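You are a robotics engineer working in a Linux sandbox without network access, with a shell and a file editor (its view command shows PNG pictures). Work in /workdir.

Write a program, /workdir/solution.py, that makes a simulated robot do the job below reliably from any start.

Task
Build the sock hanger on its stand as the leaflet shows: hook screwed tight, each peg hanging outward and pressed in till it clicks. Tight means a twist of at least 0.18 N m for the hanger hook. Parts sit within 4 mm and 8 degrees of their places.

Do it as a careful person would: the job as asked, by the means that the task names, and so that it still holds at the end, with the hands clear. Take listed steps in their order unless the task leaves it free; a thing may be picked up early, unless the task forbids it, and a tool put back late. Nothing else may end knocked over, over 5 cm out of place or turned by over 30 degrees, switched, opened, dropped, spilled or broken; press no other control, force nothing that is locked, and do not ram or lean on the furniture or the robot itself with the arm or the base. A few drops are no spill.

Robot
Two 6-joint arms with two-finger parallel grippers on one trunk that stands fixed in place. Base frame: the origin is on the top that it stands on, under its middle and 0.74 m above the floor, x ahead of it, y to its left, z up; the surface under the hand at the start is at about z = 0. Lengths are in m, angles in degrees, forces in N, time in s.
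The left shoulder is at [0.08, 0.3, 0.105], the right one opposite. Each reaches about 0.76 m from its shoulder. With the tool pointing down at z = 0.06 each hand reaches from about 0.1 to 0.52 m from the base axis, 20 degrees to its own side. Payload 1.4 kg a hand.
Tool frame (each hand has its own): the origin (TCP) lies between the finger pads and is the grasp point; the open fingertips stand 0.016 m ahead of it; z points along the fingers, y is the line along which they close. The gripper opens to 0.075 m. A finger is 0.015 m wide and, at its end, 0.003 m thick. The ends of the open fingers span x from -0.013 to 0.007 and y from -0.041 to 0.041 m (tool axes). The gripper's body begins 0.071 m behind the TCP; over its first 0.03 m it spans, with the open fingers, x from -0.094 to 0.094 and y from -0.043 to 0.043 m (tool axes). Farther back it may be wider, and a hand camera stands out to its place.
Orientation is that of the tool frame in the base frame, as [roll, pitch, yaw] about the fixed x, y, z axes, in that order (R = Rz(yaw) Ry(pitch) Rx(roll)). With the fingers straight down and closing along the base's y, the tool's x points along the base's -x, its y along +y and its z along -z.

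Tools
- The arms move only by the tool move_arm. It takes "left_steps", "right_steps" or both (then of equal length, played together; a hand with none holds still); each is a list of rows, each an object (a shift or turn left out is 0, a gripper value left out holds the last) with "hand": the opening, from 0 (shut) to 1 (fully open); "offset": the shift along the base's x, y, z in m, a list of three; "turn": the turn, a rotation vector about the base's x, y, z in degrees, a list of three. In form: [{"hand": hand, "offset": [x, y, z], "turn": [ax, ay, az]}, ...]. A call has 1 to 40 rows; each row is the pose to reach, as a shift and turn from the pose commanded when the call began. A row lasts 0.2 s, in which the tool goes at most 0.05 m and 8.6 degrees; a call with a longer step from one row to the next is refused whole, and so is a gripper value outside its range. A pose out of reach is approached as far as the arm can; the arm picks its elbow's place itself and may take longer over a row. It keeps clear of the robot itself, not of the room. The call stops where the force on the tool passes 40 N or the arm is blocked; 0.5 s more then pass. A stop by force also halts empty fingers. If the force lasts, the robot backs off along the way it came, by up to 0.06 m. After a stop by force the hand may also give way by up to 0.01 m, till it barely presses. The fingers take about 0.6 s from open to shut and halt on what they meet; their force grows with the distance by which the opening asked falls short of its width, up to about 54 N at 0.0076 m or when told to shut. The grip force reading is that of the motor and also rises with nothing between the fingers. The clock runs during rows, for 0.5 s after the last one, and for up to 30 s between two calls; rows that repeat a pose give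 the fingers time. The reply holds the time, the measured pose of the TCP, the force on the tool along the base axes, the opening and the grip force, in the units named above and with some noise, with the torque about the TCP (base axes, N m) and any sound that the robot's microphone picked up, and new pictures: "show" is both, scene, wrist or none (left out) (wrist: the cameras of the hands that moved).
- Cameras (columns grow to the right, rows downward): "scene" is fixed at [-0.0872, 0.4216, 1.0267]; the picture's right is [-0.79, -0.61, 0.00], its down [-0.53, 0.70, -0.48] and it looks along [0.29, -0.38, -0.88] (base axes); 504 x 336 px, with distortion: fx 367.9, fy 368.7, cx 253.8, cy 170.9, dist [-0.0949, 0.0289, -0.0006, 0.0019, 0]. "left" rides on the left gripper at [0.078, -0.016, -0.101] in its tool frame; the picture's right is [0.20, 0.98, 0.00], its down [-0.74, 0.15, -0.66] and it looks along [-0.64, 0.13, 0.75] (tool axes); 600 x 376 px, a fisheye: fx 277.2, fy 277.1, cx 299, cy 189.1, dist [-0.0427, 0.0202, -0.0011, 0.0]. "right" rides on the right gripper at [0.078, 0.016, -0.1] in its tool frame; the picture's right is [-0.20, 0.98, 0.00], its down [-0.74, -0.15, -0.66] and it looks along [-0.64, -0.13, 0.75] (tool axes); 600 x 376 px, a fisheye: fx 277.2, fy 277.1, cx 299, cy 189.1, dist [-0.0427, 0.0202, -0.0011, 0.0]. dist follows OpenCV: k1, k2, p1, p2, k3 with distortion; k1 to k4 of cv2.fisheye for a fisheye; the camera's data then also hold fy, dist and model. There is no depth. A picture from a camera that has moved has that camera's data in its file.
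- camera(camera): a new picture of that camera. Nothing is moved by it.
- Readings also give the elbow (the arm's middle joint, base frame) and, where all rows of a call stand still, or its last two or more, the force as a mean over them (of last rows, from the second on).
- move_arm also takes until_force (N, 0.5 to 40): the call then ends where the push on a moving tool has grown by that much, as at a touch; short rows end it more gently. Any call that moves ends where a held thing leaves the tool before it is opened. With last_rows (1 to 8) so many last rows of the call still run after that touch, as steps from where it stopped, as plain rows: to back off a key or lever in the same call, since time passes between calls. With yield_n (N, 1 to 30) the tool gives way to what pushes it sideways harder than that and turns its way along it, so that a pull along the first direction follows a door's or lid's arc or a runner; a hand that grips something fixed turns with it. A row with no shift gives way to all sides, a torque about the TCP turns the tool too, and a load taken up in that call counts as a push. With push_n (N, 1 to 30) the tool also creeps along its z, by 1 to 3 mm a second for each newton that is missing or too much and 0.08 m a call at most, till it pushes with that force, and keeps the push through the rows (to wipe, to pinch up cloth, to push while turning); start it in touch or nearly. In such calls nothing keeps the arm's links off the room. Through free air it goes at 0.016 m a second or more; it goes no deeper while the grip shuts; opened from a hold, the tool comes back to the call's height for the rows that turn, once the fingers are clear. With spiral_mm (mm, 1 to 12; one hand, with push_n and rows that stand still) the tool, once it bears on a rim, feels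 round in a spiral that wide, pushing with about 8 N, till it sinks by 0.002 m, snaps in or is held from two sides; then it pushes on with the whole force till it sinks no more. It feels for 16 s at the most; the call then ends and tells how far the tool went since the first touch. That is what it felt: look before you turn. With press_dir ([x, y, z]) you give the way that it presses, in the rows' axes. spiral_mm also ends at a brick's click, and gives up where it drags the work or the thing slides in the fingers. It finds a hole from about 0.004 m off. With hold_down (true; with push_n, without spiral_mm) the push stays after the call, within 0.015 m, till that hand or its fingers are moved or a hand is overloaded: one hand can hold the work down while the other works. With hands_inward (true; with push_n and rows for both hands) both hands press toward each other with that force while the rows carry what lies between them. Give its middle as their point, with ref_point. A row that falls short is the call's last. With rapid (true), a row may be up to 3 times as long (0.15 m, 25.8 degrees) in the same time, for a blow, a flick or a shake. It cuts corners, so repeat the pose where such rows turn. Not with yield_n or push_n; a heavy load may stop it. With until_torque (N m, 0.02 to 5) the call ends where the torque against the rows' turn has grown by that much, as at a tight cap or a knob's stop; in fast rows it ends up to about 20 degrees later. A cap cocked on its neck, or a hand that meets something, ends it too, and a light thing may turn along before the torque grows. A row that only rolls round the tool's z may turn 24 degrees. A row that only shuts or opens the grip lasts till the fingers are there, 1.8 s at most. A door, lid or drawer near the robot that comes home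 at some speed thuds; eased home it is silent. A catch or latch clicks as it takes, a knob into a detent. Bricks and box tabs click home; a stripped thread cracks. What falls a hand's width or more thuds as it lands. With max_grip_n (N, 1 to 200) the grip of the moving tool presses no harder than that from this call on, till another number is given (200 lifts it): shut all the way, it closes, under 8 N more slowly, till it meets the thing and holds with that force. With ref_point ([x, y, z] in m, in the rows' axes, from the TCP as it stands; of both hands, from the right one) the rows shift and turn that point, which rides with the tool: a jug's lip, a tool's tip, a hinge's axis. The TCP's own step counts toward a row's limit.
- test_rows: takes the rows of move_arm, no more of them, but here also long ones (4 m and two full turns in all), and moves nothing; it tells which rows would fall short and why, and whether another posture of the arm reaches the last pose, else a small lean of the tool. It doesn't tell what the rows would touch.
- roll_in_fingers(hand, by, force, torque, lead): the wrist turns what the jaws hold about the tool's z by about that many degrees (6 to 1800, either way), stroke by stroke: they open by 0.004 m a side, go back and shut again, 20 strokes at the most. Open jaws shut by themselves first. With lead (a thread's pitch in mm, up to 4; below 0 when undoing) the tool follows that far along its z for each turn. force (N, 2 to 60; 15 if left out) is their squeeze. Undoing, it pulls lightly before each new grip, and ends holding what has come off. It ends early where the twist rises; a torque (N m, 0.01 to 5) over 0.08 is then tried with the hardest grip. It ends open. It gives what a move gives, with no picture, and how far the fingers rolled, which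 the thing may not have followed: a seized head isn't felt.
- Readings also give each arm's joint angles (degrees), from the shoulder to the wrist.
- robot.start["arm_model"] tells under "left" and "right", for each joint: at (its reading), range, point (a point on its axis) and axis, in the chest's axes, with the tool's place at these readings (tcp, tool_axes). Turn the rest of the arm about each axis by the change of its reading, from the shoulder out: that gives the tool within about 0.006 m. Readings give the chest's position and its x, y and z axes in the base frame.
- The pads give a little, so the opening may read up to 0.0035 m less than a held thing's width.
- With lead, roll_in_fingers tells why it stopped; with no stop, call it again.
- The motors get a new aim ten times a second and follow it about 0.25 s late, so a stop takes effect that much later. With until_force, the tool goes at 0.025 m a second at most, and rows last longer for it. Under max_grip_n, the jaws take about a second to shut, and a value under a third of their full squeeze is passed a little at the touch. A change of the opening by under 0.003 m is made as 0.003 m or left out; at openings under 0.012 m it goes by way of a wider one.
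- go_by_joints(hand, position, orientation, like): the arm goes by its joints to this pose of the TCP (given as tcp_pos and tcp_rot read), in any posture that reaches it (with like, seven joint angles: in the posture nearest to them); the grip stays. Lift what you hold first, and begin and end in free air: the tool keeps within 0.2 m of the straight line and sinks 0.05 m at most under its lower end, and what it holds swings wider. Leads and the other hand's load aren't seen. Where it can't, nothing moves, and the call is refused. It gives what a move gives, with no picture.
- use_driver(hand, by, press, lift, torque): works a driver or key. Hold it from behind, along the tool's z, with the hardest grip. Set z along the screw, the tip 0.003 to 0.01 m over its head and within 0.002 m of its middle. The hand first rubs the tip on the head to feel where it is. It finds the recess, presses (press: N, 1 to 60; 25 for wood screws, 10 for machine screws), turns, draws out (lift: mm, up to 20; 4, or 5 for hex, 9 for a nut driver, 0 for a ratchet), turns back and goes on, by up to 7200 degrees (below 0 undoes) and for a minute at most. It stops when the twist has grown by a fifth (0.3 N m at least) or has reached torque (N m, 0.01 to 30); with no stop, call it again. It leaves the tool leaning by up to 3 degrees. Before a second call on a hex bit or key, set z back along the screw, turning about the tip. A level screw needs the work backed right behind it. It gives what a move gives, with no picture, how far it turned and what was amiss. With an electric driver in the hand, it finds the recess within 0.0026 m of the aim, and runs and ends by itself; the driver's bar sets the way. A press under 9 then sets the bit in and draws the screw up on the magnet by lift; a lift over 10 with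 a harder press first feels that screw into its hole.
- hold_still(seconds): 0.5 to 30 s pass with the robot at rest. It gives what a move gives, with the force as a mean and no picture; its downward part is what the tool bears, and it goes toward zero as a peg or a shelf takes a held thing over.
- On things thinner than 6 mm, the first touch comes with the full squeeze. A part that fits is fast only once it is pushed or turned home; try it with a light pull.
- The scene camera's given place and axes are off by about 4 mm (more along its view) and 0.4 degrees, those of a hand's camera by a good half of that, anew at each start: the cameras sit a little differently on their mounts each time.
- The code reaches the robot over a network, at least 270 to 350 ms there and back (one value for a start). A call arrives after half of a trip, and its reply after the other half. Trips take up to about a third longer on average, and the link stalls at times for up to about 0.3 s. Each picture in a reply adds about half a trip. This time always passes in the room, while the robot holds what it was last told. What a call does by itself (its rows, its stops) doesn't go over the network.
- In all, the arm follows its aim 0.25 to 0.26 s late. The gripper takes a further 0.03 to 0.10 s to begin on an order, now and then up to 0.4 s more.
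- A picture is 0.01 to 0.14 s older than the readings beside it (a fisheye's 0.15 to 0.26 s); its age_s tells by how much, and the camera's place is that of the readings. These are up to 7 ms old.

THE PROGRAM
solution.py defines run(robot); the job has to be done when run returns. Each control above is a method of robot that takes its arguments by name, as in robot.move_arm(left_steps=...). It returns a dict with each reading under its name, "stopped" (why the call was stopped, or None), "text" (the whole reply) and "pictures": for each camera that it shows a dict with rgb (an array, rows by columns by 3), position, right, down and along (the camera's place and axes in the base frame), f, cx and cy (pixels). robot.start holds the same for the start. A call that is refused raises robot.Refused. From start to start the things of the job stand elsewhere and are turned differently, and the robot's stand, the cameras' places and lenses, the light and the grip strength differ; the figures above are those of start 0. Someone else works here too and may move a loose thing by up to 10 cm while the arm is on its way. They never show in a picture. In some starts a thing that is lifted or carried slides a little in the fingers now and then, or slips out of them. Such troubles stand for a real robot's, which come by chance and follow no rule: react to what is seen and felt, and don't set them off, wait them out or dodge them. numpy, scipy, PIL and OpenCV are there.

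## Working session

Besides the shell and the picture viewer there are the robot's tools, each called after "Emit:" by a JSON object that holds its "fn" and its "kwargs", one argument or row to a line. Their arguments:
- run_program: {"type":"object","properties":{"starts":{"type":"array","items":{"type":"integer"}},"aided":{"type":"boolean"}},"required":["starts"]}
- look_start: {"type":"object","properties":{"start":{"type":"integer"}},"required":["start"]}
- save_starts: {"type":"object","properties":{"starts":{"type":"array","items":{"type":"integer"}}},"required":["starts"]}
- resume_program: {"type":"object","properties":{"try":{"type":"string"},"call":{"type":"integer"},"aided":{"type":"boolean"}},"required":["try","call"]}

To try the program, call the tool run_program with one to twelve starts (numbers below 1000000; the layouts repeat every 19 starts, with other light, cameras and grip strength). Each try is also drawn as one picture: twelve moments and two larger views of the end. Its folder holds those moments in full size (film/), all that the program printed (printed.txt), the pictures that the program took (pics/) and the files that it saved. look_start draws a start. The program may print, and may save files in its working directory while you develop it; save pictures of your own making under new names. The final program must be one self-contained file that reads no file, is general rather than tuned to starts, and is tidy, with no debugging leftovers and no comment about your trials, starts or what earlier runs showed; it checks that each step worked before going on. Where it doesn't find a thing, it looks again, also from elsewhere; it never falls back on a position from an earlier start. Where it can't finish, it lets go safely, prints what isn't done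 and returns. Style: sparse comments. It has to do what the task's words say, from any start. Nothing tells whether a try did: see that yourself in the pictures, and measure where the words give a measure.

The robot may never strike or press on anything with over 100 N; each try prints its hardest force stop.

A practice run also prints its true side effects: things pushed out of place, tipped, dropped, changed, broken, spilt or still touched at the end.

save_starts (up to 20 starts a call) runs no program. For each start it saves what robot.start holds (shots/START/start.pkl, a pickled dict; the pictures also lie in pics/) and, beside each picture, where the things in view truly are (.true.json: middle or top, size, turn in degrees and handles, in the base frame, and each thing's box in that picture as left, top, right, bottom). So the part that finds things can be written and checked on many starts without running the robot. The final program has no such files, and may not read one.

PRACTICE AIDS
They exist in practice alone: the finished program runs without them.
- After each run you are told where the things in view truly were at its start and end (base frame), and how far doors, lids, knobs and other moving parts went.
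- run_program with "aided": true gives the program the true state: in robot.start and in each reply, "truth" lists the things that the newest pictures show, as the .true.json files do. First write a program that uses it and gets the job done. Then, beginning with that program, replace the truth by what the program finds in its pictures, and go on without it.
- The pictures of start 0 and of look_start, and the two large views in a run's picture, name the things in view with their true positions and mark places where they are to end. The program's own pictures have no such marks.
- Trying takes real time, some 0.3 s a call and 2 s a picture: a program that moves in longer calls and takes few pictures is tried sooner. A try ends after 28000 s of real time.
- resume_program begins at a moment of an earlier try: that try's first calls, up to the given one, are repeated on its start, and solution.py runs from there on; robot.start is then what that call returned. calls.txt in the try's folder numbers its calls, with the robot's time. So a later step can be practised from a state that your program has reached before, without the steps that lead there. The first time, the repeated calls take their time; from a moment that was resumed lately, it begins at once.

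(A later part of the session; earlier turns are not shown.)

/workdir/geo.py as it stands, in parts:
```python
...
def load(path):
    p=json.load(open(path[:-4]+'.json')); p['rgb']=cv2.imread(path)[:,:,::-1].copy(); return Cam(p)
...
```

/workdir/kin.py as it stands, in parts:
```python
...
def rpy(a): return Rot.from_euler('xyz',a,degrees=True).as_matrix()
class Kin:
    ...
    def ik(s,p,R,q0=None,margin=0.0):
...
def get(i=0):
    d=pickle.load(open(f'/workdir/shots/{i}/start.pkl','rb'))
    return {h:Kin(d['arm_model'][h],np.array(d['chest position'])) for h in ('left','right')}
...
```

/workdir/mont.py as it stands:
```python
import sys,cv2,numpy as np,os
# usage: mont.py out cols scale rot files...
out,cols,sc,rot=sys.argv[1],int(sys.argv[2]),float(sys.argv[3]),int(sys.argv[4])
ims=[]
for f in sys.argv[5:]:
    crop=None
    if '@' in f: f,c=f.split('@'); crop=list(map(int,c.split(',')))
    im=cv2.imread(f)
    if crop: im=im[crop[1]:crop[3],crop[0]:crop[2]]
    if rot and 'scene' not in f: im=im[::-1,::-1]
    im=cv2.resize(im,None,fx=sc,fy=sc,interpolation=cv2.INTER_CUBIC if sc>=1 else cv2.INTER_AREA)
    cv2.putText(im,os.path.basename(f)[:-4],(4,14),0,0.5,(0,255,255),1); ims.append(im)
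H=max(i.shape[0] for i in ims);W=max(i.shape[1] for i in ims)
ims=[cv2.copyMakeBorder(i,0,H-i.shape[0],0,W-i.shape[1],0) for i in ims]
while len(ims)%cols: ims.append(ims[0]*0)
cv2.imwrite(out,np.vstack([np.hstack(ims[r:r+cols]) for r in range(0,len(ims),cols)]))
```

View /workdir/v/a.png

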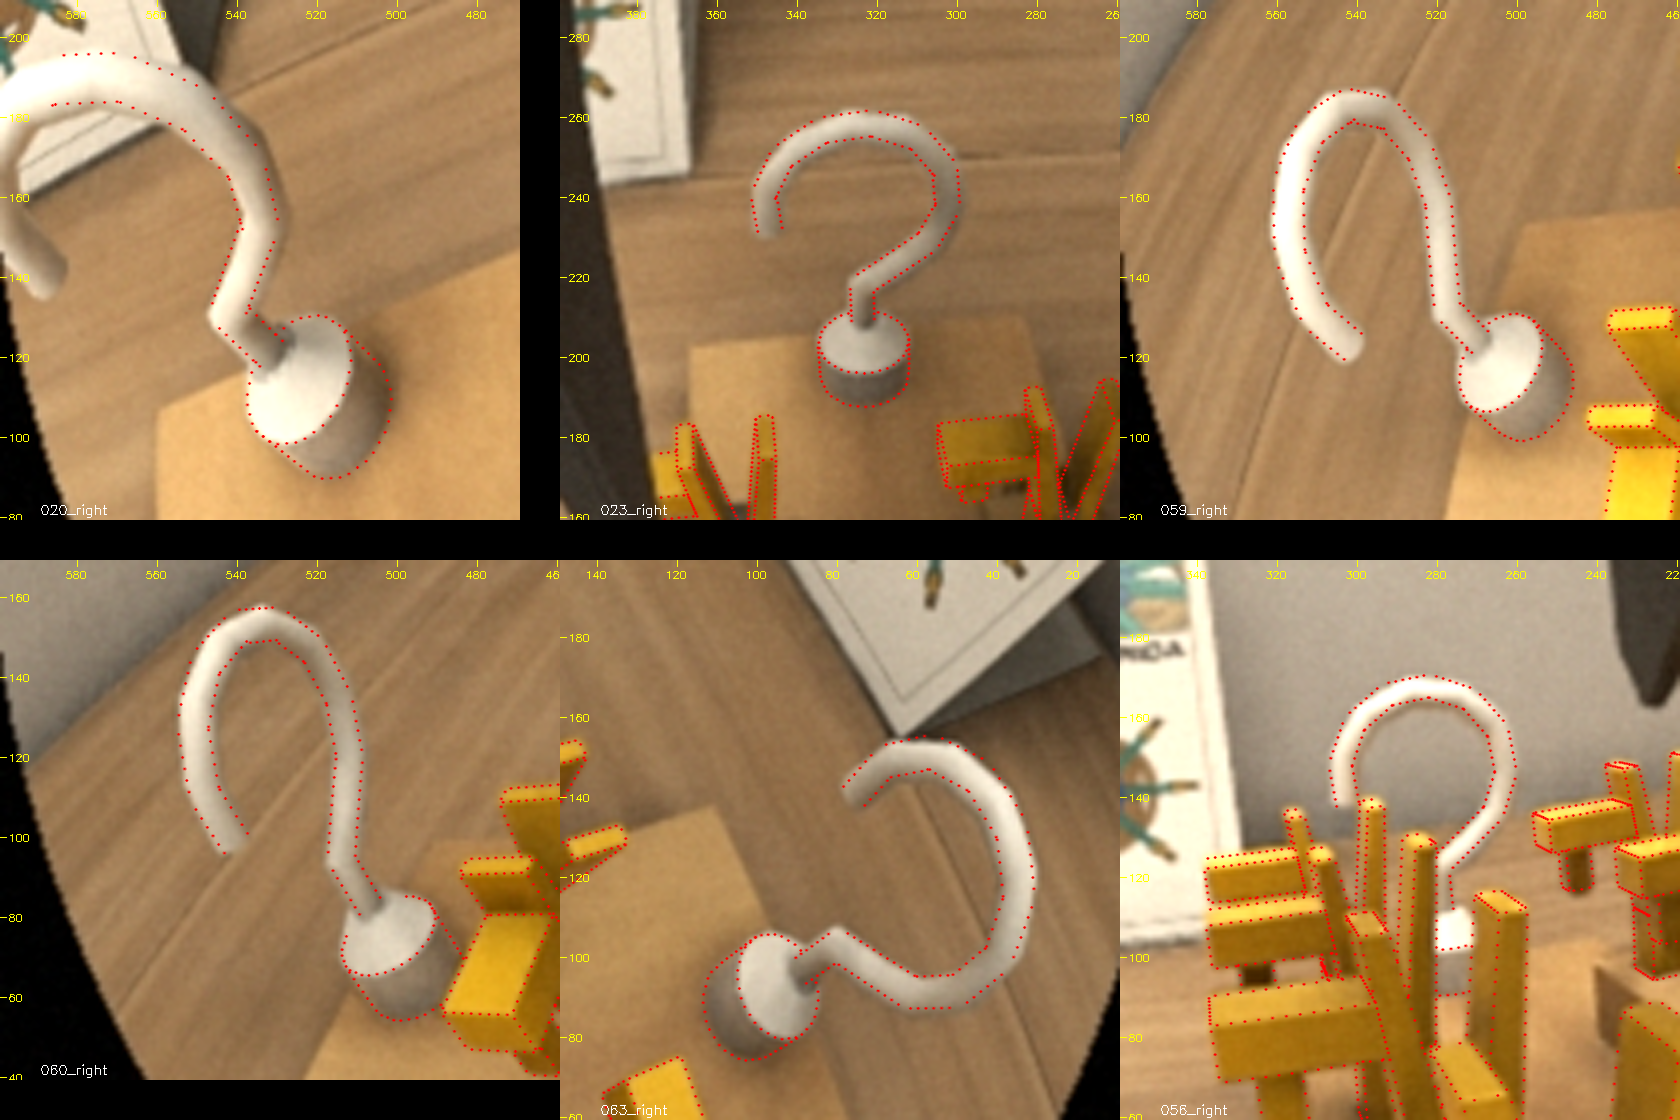

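```bash
cd /workdir
cat > t9.py <<'E'
import kin,pickle,numpy as np
np.set_printoptions(suppress=True,linewidth=220,precision=2)
LOG=pickle.load(open('runs/004_start0/log.pkl','rb'))
K=kin.get(0)['left']
print({k:v for k,v in LOG[-1][3].items() if k not in('pictures',)})
prev=None
for i,(h,p,R,r) in enumerate(LOG):
    if i<19: continue
    q0=np.radians(np.delete(r['left_joint angles'],2))
    qc,_=K.ik(p,R,q0); qr,_=K.ik(np.array(r['left_tcp_pos']),kin.rpy(r['left_tcp_rot']),q0)
    if prev is not None: print(i,'dcmd',np.degrees(qc-prev[0]),'dread',np.degrees(qr-prev[1]),'err',np.degrees(qr-qc),(r['left_tcp_pos']-p)*1000, r['left_force'])
    prev=qc,qr
E
python3 t9.py
```

```text
{'stopped': None, 'text': "time: 150.0\nleft_tcp_pos: [0.3659, 0.0338, 0.165]\nleft_tcp_rot: [-178.8, 19.7, 140.1]\nleft_force: [-1.5, 0.5, -1.3]\nleft_torque: [0.04, -0.01, -0.01]\nleft_grip_width: 0.0749\nleft_finger_force: 0.1\nleft_joint angles: [40.6, 22.2, 0.0, 68.6, 69.5, 89.0, 0.6]\nleft_elbow: [0.151, 0.2219, 0.3491]\nright_tcp_pos: [0.3993, -0.3281, 0.248]\nright_tcp_rot: [180.0, 39.7, -180.0]\nright_force: [-0.4, -0.1, -0.3]\nright_torque: [0.0, 0.03, -0.03]\nright_grip_width: 0.0742\nright_finger_force: 0.1\nright_joint angles: [-6.0, -7.2, 0.0, 89.0, 58.6, 86.2, -4.6]\nright_elbow: [0.047, -0.299, 0.3671]\nleft joints allow a turn about the tool's z of: [120.0, -120.0]\nchest position: [0.0002, -0.0002, 0.1051]\nchest axes: [[1.0, 0.0, 0.0], [0.0, 1.0, 0.0], [0.0, 0.0, 1.0]]", 'time': 150.0, 'left_tcp_pos': [0.3659, 0.0338, 0.165], 'left_tcp_rot': [-178.8, 19.7, 140.1], 'left_force': [-1.5, 0.5, -1.3], 'left_torque': [0.04, -0.01, -0.01], 'left_grip_width': 0.0749, 'left_finger_force': 0.1, 'left_joint angles': [40.6, 22.2, 0.0, 68.6, 69.5, 89.0, 0.6], 'left_elbow': [0.151, 0.2219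, 0.3491], 'right_tcp_pos': [0.3993, -0.3281, 0.248], 'right_tcp_rot': [180.0, 39.7, -180.0], 'right_force': [-0.4, -0.1, -0.3], 'right_torque': [0.0, 0.03, -0.03], 'right_grip_width': 0.0742, 'right_finger_force': 0.1, 'right_joint angles': [-6.0, -7.2, 0.0, 89.0, 58.6, 86.2, -4.6], 'right_elbow': [0.047, -0.299, 0.3671], "left joints allow a turn about the tool's z of": [120.0, -120.0], 'chest position': [0.0002, -0.0002, 0.1051], 'chest axes': [[1.0, 0.0, 0.0], [0.0, 1.0, 0.0], [0.0, 0.0, 1.0]]}
20 dcmd [-0.1   0.19 -0.27  0.08 -0.03 -0.09] dread [-0.    0.15 -0.3   0.15 -0.   -0.  ] err [-0.18 -0.36  0.4  -0.14 -0.22 -0.08] [-0.4  1.2  0.5] [-2.6, 2.1, -1.2]
21 dcmd [-0.1   0.19 -0.27  0.08 -0.03 -0.09] dread [-0.04  0.4  -0.56  0.16  0.02  0.05] err [-0.12 -0.15  0.11 -0.06 -0.18  0.07] [0.  0.4 0.5] [-5.6, 6.3, -4.5]
22 dcmd [-0.1   0.19 -0.27  0.08 -0.03 -0.09] dread [-0.02  0.13 -0.2  -0.04 -0.01 -0.02] err [-0.05 -0.21  0.19 -0.18 -0.15  0.14] [-0.2 -0.1  0.6] [-1.6, 1.0, -1.2]
23 dcmd [-0.1   0.19 -0.27  0.08 -0.03 -0.09] dread [0. 0. 0. 0. 0. 0.] err [ 0.05 -0.41  0.46 -0.25 -0.12  0.23] [-1.2 -0.1  0.6] [-0.9, 1.2, -1.4]
24 dcmd [-0.1   0.2  -0.28  0.08 -0.03 -0.09] dread [-0.18  0.29 -0.22 -0.07 -0.06 -0.17] err [-0.04 -0.32  0.52 -0.4  -0.15  0.15] [-0.4  0.  -0.2] [-0.8, 1.4, -1.3]
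25 dcmd [ 0.1  -0.2   0.28 -0.08  0.03  0.09] dread [ 0.05 -0.02  0.    0.02 -0.02 -0.05] err [-0.09 -0.14  0.25 -0.31 -0.19  0.01] [ 0.3 -0.2 -0.1] [1.8, -1.5, 1.3]
26 dcmd [ 0.1  -0.2   0.28 -0.08  0.03  0.09] dread [ 0.   -0.01  0.03 -0.03  0.   -0.  ] err [-0.18  0.05  0.   -0.25 -0.22 -0.08] [ 1.3 -0.2 -0.2] [0.4, -0.4, 1.1]
27 dcmd [ 0.1  -0.2   0.28 -0.08  0.03  0.09] dread [0.19 0.04 0.29 0.07 0.05 0.18] err [-0.09  0.28  0.02 -0.1  -0.2   0.01] [ 0.5 -0.4 -1.9] [-0.3, 1.1, -1.4]
28 dcmd [ 0.1  -0.19  0.27 -0.08  0.03  0.09] dread [ 0.01 -0.19  0.32 -0.12  0.    0.01] err [-0.17  0.28  0.06 -0.15 -0.22 -0.07] [ 0.9  0.  -2.1] [1.7, -0.1, -0.2]
29 dcmd [ 0.1  -0.19  0.27 -0.08  0.03  0.09] dread [ 0.08 -0.02 -0.09  0.11  0.02  0.08] err [-0.19  0.46 -0.29  0.03 -0.23 -0.08] [ 1.4 -0.3 -1.6] [1.8, -1.1, 0.4]
30 dcmd [ 0.1  -0.19  0.27 -0.07  0.03  0.09] dread [ 0.1  -0.29  0.3  -0.    0.03  0.1 ] err [-0.18  0.35 -0.26  0.11 -0.23 -0.08] [ 1.   0.  -1.1] [2.3, -1.0, 0.9]
31 dcmd [ 0.1  -0.19  0.26 -0.07  0.03  0.09] dread [ 0.03 -0.07  0.32 -0.15  0.01  0.02] err [-0.25  0.47 -0.21  0.03 -0.25 -0.15] [ 1.5  0.2 -2.1] [1.1, -1.5, 0.8]
32 dcmd [ 0.1  -0.19  0.27 -0.07  0.03  0.09] dread [ 0.08 -0.29  0.19  0.   -0.04  0.17] err [-0.27  0.37 -0.29  0.11 -0.33 -0.07] [ 1.3  0.2 -1.1] [6.5, -5.3, 3.4]
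33 dcmd [ 0.1  -0.19  0.26 -0.07  0.03  0.09] dread [ 0.13 -0.23  0.5  -0.16  0.01  0.03] err [-0.24  0.33 -0.05  0.02 -0.35 -0.13] [ 0.8  0.3 -1.9] [-4.5, 4.4, -3.9]
34 dcmd [-0.1   0.19 -0.27  0.07 -0.03 -0.09] dread [ 0.08  0.05 -0.27  0.12  0.03  0.07] err [-0.06  0.19 -0.06  0.06 -0.29  0.03] [-0.2 -0.4 -1. ] [-0.5, 1.7, -1.1]
35 dcmd [-0.1   0.19 -0.26  0.07 -0.03 -0.09] dread [-0.08 -0.02 -0.15 -0.03 -0.02 -0.07] err [-0.04 -0.02  0.05 -0.04 -0.28  0.05] [-0.4 -0.4 -0.1] [-1.3, 1.2, -1.7]
36 dcmd [-0.1   0.19 -0.27  0.07 -0.03 -0.09] dread [-0.04  0.07 -0.16 -0.02  0.02  0.05] err [ 0.01 -0.14  0.16 -0.13 -0.23  0.2 ] [-0.7 -0.6  0.2] [-0.8, 1.1, -1.8]
37 dcmd [-0.1   0.19 -0.27  0.08 -0.03 -0.09] dread [-0.05  0.2  -0.47  0.17 -0.01 -0.05] err [ 0.06 -0.14 -0.04 -0.03 -0.22  0.24] [-0.7 -1.   1.1] [-0.7, 1.6, -1.3]
38 dcmd [-0.11 -0.17  0.23 -0.07 -0.03 -0.11] dread [-0.06  0.07 -0.05  0.07  0.08 -0.06] err [ 0.11  0.1  -0.32  0.11 -0.1   0.29] [-0.3 -1.4  0.8] [-0.2, -0.8, -0.3]
39 dcmd [-0.11 -0.17  0.23 -0.07 -0.03 -0.11] dread [-0.18 -0.11  0.17 -0.07 -0.06 -0.17] err [ 0.03  0.16 -0.37  0.11 -0.13  0.22] [ 0.2 -1.2  0.7] [1.4, -1.6, 0.8]
40 dcmd [-0.11 -0.16  0.23 -0.06 -0.03 -0.11] dread [-0.17 -0.05  0.47 -0.12  0.01 -0.26] err [-0.03  0.28 -0.14  0.06 -0.08  0.07] [ 0.3 -0.4 -1.2] [0.1, -0.6, -0.4]
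41 dcmd [-0.11 -0.17  0.23 -0.06 -0.03 -0.11] dread [-0.02 -0.08  0.16 -0.08  0.02  0.07] err [ 0.07  0.37 -0.21  0.04 -0.02  0.25] [ 0.2 -1.1 -1.4] [1.2, -2.2, 1.4]
42 dcmd [-0.11 -0.16  0.22 -0.06 -0.04 -0.11] dread [-0.2   0.11 -0.12  0.11 -0.06 -0.19] err [-0.02  0.64 -0.55  0.21 -0.05  0.17] [ 1.1 -1.1 -1.6] [1.2, -0.9, 1.1]
43 dcmd [ 0.11  0.16 -0.22  0.06  0.04  0.11] dread [ 0.17 -0.16  0.09 -0.03  0.02  0.07] err [ 0.04  0.32 -0.24  0.12 -0.06  0.13] [ 0.1 -0.8 -1. ] [-0.5, 0.4, -1.6]
44 dcmd [ 0.11  0.16 -0.23  0.06  0.03  0.11] dread [-0.    0.01 -0.03  0.03 -0.   -0.  ] err [-0.07  0.16 -0.04  0.08 -0.09  0.03] [ 0.1  0.2 -0.9] [0.6, -0.8, 0.3]
45 dcmd [ 0.11  0.17 -0.23  0.06  0.03  0.11] dread [ 0.08  0.07 -0.34  0.08  0.03  0.08] err [-0.1   0.06 -0.15  0.09 -0.1  -0.  ] [0.4 0.2 0.3] [-4.0, 3.8, -2.9]
46 dcmd [ 0.11  0.17 -0.23  0.06  0.03  0.11] dread [ 0.06 -0.13  0.22 -0.19 -0.08  0.06] err [-0.15 -0.24  0.3  -0.16 -0.21 -0.05] [-0.1  0.7  0.2] [-1.9, 2.2, -1.5]
47 dcmd [ 0.11  0.17 -0.23  0.07  0.03  0.11] dread [ 0.14  0.41 -0.58  0.16  0.04  0.14] err [-0.12  0.01 -0.05 -0.07 -0.2  -0.02] [ 0.5 -0.1  0.2] [-3.3, 3.8, -2.7]
48 dcmd [ 0.11  0.17 -0.23  0.07  0.03  0.11] dread [ 0.01  0.02 -0.05  0.03  0.    0.01] err [-0.22 -0.13  0.13 -0.1  -0.24 -0.11] [0.5 0.8 0.3] [-1.6, 2.4, -1.8]
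49 dcmd [ 0.11  0.17 -0.23  0.07  0.03  0.11] dread [ 0.09 -0.07  0.12 -0.05  0.03  0.09] err [-0.24 -0.37  0.49 -0.22 -0.24 -0.13] [-0.1  1.5  0.2] [-0.9, 1.4, -1.5]
50 dcmd [ 0.11  0.17 -0.24  0.07  0.03  0.11] dread [ 0.17  0.38 -0.46  0.08  0.05  0.16] err [-0.18 -0.16  0.27 -0.21 -0.22 -0.07] [ 0.3  0.6 -0.1] [-1.0, 2.0, -1.2]
51 dcmd [ 0.11  0.17 -0.24  0.07  0.03  0.11] dread [ 0.12  0.08 -0.26  0.08  0.04  0.11] err [-0.17 -0.26  0.25 -0.2  -0.22 -0.06] [0.2 0.6 0.6] [-2.0, 2.0, -1.0]
52 dcmd [-0.11 -0.17  0.24 -0.07 -0.03 -0.11] dread [-0.02  0.   -0.    0.   -0.01 -0.02] err [-0.08 -0.09  0.01 -0.13 -0.19  0.02] [ 0.3 -0.3  0.6] [0.0, 0.3, -0.7]
53 dcmd [-0.11 -0.17  0.24 -0.07 -0.03 -0.11] dread [-0.03  0.01  0.1   0.09 -0.01 -0.03] err [ 0.    0.09 -0.13  0.03 -0.17  0.1 ] [-0.1 -0.7  0. ] [-0.7, 1.0, -1.0]
54 dcmd [-0.11 -0.17  0.24 -0.07 -0.03 -0.11] dread [-0.09  0.04  0.05  0.01 -0.    0.01] err [ 0.02  0.3  -0.32  0.12 -0.13  0.21] [ 0.2 -1.1 -0.5] [0.1, -1.7, 0.7]
55 dcmd [-0.11 -0.17  0.24 -0.07 -0.03 -0.11] dread [ 0.   -0.07  0.24  0.03 -0.06 -0.18] err [ 0.14  0.4  -0.32  0.22 -0.16  0.13] [-0.6 -1.5 -1.2] [6.6, -5.3, 4.1]
56 dcmd [-0.    0.05 -0.31  0.25 -0.   -0.  ] dread [-0.16  0.04  0.04 -0.08 -0.02 -0.06] err [-0.03  0.38  0.03 -0.11 -0.18  0.07] [ 0.3 -0.8 -2.6] [1.6, -1.7, 0.8]
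57 dcmd [ 0.    0.06 -0.31  0.26  0.    0.  ] dread [ 0.05 -0.04 -0.2   0.24  0.01  0.05] err [ 0.02  0.29  0.14 -0.13 -0.17  0.12] [-0.2 -0.8 -2.5] [0.5, 0.7, -0.8]
58 dcmd [-0.    0.06 -0.31  0.26 -0.   -0.  ] dread [ 0.04 -0.05 -0.19  0.15  0.01  0.04] err [ 0.07  0.18  0.25 -0.24 -0.15  0.16] [-0.4 -1.  -2.3] [-0.7, 0.9, -1.2]
59 dcmd [-0.    0.06 -0.32  0.26 -0.   -0.  ] dread [-0.07  0.09 -0.52  0.43 -0.02 -0.07] err [-0.01  0.21  0.05 -0.07 -0.18  0.09] [-0.1 -0.6 -1.6] [-0.9, 0.7, -1.7]
60 dcmd [ 0.    0.06 -0.32  0.26  0.    0.  ] dread [-0.04 -0.04 -0.18  0.13 -0.01 -0.04] err [-0.05  0.11  0.19 -0.2  -0.19  0.05] [ 0.1 -0.4 -1.5] [-0.7, 1.0, -1.3]
61 dcmd [ 0.   -0.06  0.32 -0.26 -0.    0.  ] dread [ 0.07  0.06 -0.06  0.    0.02  0.06] err [ 0.02  0.23 -0.19  0.06 -0.17  0.11] [ 0.  -0.9 -0.6] [0.5, -0.4, 0.2]
62 dcmd [ 0.   -0.06  0.31 -0.26  0.    0.  ] dread [ 0.   -0.02  0.5  -0.27 -0.    0.  ] err [ 0.02  0.26 -0.01  0.04 -0.17  0.12] [-0.4 -0.6 -1.7] [-0.2, -0.9, -0.5]
63 dcmd [ 0.   -0.06  0.31 -0.26 -0.   -0.  ] dread [-0.02  0.   -0.    0.   -0.01 -0.02] err [-0.    0.32 -0.32  0.3  -0.17  0.1 ] [-0.3 -0.5 -0.7] [0.2, 0.0, 0.5]
64 dcmd [-0.   -0.06  0.31 -0.25 -0.    0.  ] dread [-0.04 -0.37  1.12 -0.75 -0.01 -0.04] err [-0.04  0.    0.49 -0.2  -0.19  0.06] [-0.8  0.3 -2.3] [1.3, -1.9, 1.3]
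65 dcmd [-0.   -0.05  0.31 -0.25 -0.   -0.  ] dread [ 0.    0.02  0.07 -0.09  0.    0.  ] err [-0.04  0.07  0.26 -0.03 -0.19  0.06] [-0.7  0.2 -1.7] [0.2, -0.7, 1.2]
66 dcmd [ 0.   -0.05  0.3  -0.25  0.    0.  ] dread [ 0.01 -0.02  0.03 -0.01  0.    0.01] err [-0.03  0.1  -0.02  0.21 -0.18  0.07] [-0.8  0.2 -0.7] [0.8, -1.2, 1.5]
67 dcmd [ 0.   -0.05  0.31 -0.25  0.   -0.  ] dread [ 0.08  0.1   0.2  -0.4   0.02  0.07] err [ 0.04  0.25 -0.12  0.07 -0.16  0.14] [-0.3 -0.9 -1.1] [0.2, -1.8, 1.3]
68 dcmd [-0.   -0.05  0.3  -0.25 -0.   -0.  ] dread [-0.04 -0.07  0.14 -0.17 -0.01 -0.04] err [ 0.01  0.23 -0.29  0.15 -0.17  0.1 ] [ 0.  -0.8 -0.2] [0.9, -1.3, 0.9]
69 dcmd [-0.   -0.05  0.3  -0.25 -0.   -0.  ] dread [-0.06  0.06  0.17 -0.23 -0.02 -0.06] err [-0.05  0.34 -0.42  0.17 -0.19  0.05] [ 0.6 -0.8 -0.3] [0.5, -0.4, -0.1]
70 dcmd [ 0.    0.05 -0.3   0.25  0.    0.  ] dread [ 0.05 -0.06  0.05  0.    0.02  0.05] err [-0.    0.23 -0.06 -0.08 -0.17  0.09] [ 0.2 -0.9 -1.2] [1.1, 0.0, 1.2]
71 dcmd [-0.    0.05 -0.3   0.25  0.    0.  ] dread [ 0.02  0.1  -0.18  0.29  0.    0.02] err [ 0.02  0.28  0.06 -0.04 -0.17  0.12] [-0.3 -0.7 -2.1] [0.8, 0.0, -0.5]
72 dcmd [-0.    0.05 -0.3   0.25 -0.   -0.  ] dread [-0.05 -0.1  -0.1   0.1  -0.01 -0.05] err [-0.03  0.13  0.26 -0.19 -0.18  0.07] [-0.2 -0.3 -2. ] [-1.8, 0.9, -0.6]
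73 dcmd [-0.    0.05 -0.3   0.25 -0.   -0.  ] dread [-0.08 -0.01 -0.05  0.07  0.01  0.02] err [-0.11  0.07  0.51 -0.38 -0.18  0.08] [ 0.1  0.2 -2.7] [4.1, -5.1, 2.4]
74 dcmd [-0.9   0.24  1.45 -2.06 -2.18  1.75] dread [-0.8   0.33  0.7  -1.31 -1.86  1.33] err [-0.01  0.15 -0.24  0.37  0.14 -0.34] [ 0.01  0.98 -0.06] [-0.2, 0.7, 0.1]
75 dcmd [ 1.66 -0.06 -3.18  2.9   5.39 -0.3 ] dread [ 1.35 -0.   -3.01  2.41  5.08 -0.15] err [-0.32  0.21 -0.08 -0.12 -0.17 -0.19] [ 1.93  0.8  -0.96] [0.4, 0.2, 0.8]
76 dcmd [ 0.05 -1.12  4.09 -1.03 -2.17 -1.9 ] dread [ 0.24 -1.32  4.5  -1.17 -1.93 -1.47] err [-0.13  0.    0.34 -0.26  0.08  0.24] [ 0.56  0.73 -1.51] [-2.2, 1.3, -1.7]
77 dcmd [ 0.65  1.61 -4.04  2.05 -0.61  1.28] dread [ 0.75  1.66 -4.84  2.68 -0.67  0.72] err [-0.03  0.05 -0.46  0.36  0.02 -0.33] [0.35 0.41 1.67] [-1.1, 2.1, -2.0]
78 dcmd [-3.1   1.03 -1.55  0.77 -1.1  -2.88] dread [-2.84  0.58 -0.52  0.04 -1.02 -2.34] err [ 0.23 -0.4   0.57 -0.37  0.1   0.22] [-1.46 -0.69  0.13] [-5.5, 4.2, -3.5]
79 dcmd [ 0.77  0.21  1.08 -1.09 -0.15  3.47] dread [ 0.48  0.55  0.28 -0.57 -0.3   2.95] err [-0.06 -0.06 -0.23  0.15 -0.06 -0.3 ] [0.36 0.29 1.44] [-0.8, 0.8, -0.1]
80 dcmd [ 1.32 -2.99  4.34 -2.94  1.58 -1.73] dread [ 1.32 -2.58  4.33 -3.01  1.48 -1.13] err [-0.05  0.34 -0.23  0.08 -0.16  0.29] [ 0.38 -0.74 -1.15] [1.3, -1.4, 0.5]
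81 dcmd [-0.13  1.76 -1.83  2.34 -0.74 -0.63] dread [-0.1   0.89 -1.31  2.01 -0.41 -0.95] err [-0.02 -0.52  0.28 -0.25  0.18 -0.03] [0.17 0.73 2.16] [-1.1, 1.0, -0.1]
82 dcmd [-0.53  0.16 -0.75 -2.62 -0.66  2.34] dread [-0.3   0.93 -1.54 -1.82 -0.59  2.36] err [ 0.21  0.25 -0.5   0.55  0.24 -0.01] [-0.82 -0.34  0.42] [-1.8, 1.5, -0.7]
83 dcmd [ 0.33 -3.19  4.89 -1.42 -1.19 -1.66] dread [ 0.09 -2.76  4.44 -1.28 -1.33 -1.52] err [-0.02  0.68 -0.95  0.69  0.1   0.14] [ 0.97 -0.37 -0.18] [1.5, -2.0, 1.9]
84 dcmd [ 0.5   2.13 -5.57  2.63  2.91  1.15] dread [ 0.18  1.23 -4.83  2.05  2.52  0.82] err [-0.34 -0.21 -0.22  0.11 -0.28 -0.19] [1.15 1.31 2.43] [5.1, -5.5, 3.6]
85 dcmd [-1.56 -0.94  2.66  0.24 -1.26  0.54] dread [-0.99 -0.14  2.26  0.46 -0.66  0.7 ] err [ 0.23  0.59 -0.62  0.33  0.32 -0.03] [ 0.55 -1.27 -1.  ] [1.7, -1.2, 0.5]
86 dcmd [ 0.33  3.04 -5.21  2.07  0.3  -0.76] dread [ 0.15  2.38 -4.58  1.8  -0.12 -0.72] err [ 0.05 -0.07  0.01  0.06 -0.1   0.01] [-0.68 -0.26  0.38] [2.9, -3.2, 3.0]
87 dcmd [-0.96 -1.71  1.85 -0.58 -1.93  0.3 ] dread [-0.99 -1.05  1.58 -0.59 -1.6   0.3 ] err [ 0.02  0.59 -0.25  0.05  0.23  0.  ] [ 1.25 -0.38 -2.71] [1.6, -2.2, 1.0]
88 dcmd [ 1.83  6.75 -9.99  6.62  1.7  -2.38] dread [ 1.64  5.78 -9.23  6.4   1.27 -2.35] err [-0.17 -0.38  0.51 -0.16 -0.2   0.03] [-0.59  1.26  0.28] [-2.1, 2.5, -1.9]
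89 dcmd [-2.18 -6.28 10.94 -7.41 -1.63  1.96] dread [-1.76 -5.25  9.94 -7.02 -1.17  1.76] err [ 0.25  0.65 -0.49  0.24  0.25 -0.16] [ 0.36 -1.46 -2.08] [2.3, -1.9, 0.9]
90 dcmd [ 3.55 -1.74  2.66 -1.38  5.3   1.08] dread [ 3.33 -1.96  2.83 -1.39  4.89  1.17] err [ 0.04  0.43 -0.32  0.23 -0.16 -0.08] [-0.06 -0.82 -1.38] [2.4, -1.2, 1.9]
91 dcmd [-0.84 -0.34  1.85 -0.45 -1.93  0.71] dread [-0.68 -0.65  2.3  -0.61 -1.74  0.7 ] err [ 0.19  0.11  0.13  0.07  0.03 -0.09] [-1.25 -0.41 -1.36] [-3.6, 3.5, -3.0]
92 dcmd [-0.8  -1.81  2.45 -2.21 -1.28 -0.25] dread [-0.77 -1.6   2.1  -1.96 -0.98  0.1 ] err [ 0.22  0.32 -0.22  0.31  0.33  0.26] [-0.66 -0.36 -1.17] [2.2, -1.4, 0.3]
93 dcmd [ 0.92  1.22 -4.46  1.81 -0.19 -2.24] dread [ 0.73  0.68 -4.09  1.49 -0.41 -2.26] err [ 0.03 -0.21  0.14 -0.    0.12  0.24] [-0.54  0.43  0.69] [-5.9, 6.1, -5.2]
94 dcmd [-0.76  1.82 -2.45  2.2   0.56 -0.39] dread [-0.72  1.83 -2.28  1.86  0.41 -0.49] err [ 0.07 -0.21  0.31 -0.34 -0.03  0.14] [-0.28 -0.67  0.04] [-6.8, 6.0, -5.1]
95 dcmd [-1.16 -0.17  1.73 -0.52 -0.64  1.09] dread [-0.94  0.14  1.51 -0.26 -0.5   1.02] err [ 0.29  0.11  0.09 -0.08  0.11  0.07] [-1.02 -1.45 -1.11] [0.3, -1.6, 2.0]
96 dcmd [ 0.6  -0.36 -1.37  1.   -2.76 -0.55] dread [ 0.39 -0.3  -1.22  0.96 -2.78 -0.3 ] err [ 0.09  0.18  0.24 -0.13  0.09  0.32] [-0.43 -0.4  -2.26] [1.8, -0.9, 0.0]
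97 dcmd [ 2.01 -0.98  4.4  -3.44  4.61  1.99] dread [ 2.08 -0.6   3.97 -3.12  4.44  1.7 ] err [ 0.16  0.55 -0.19  0.19 -0.08  0.03] [-0.66 -1.24 -2.76] [1.7, -1.1, 0.4]
98 dcmd [-2.13  2.52 -6.19  2.21 -3.33 -2.45] dread [-2.12  1.73 -5.48  1.75 -3.12 -2.31] err [ 0.17 -0.23  0.51 -0.27  0.13  0.17] [-1.2  -0.23 -0.84] [-1.5, 0.5, -1.3]
```

```bash
cd /workdir && ls runs/004_start0/pics/*.png runs/004_start0/film; python3 mont.py v/a.png 3 1 1 $(ls runs/004_start0/pics/*left.png | tail -3); python3 mont.py v/b.png 4 0.9 0 $(for i in 1 2 3 4 5 6 7 8 9 10 11 12 13 14 15 16; do echo shots/$i/pics/000_scene.png; done)
```

```text
runs/004_start0/pics/000_left.png
runs/004_start0/pics/000_right.png
runs/004_start0/pics/000_scene.png
runs/004_start0/pics/002_left.png
runs/004_start0/pics/003_left.png
runs/004_start0/pics/005_left.png
runs/004_start0/pics/006_left.png
runs/004_start0/pics/007_left.png
runs/004_start0/pics/009_left.png
runs/004_start0/pics/011_right.png
runs/004_start0/pics/013_right.png
runs/004_start0/pics/014_right.png
runs/004_start0/pics/015_right.png
runs/004_start0/pics/017_right.png
runs/004_start0/pics/018_right.png
runs/004_start0/pics/022_left.png
runs/004_start0/pics/025_left.png
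runs/004_start0/pics/027_left.png

runs/004_start0/film:
00_0s.png
01_12s.png
02_32s.png
03_45s.png
04_57s.png
05_69s.png
06_87s.png
07_99s.png
08_111s.png
09_124s.png
10_146s.png
11_156s.png
```

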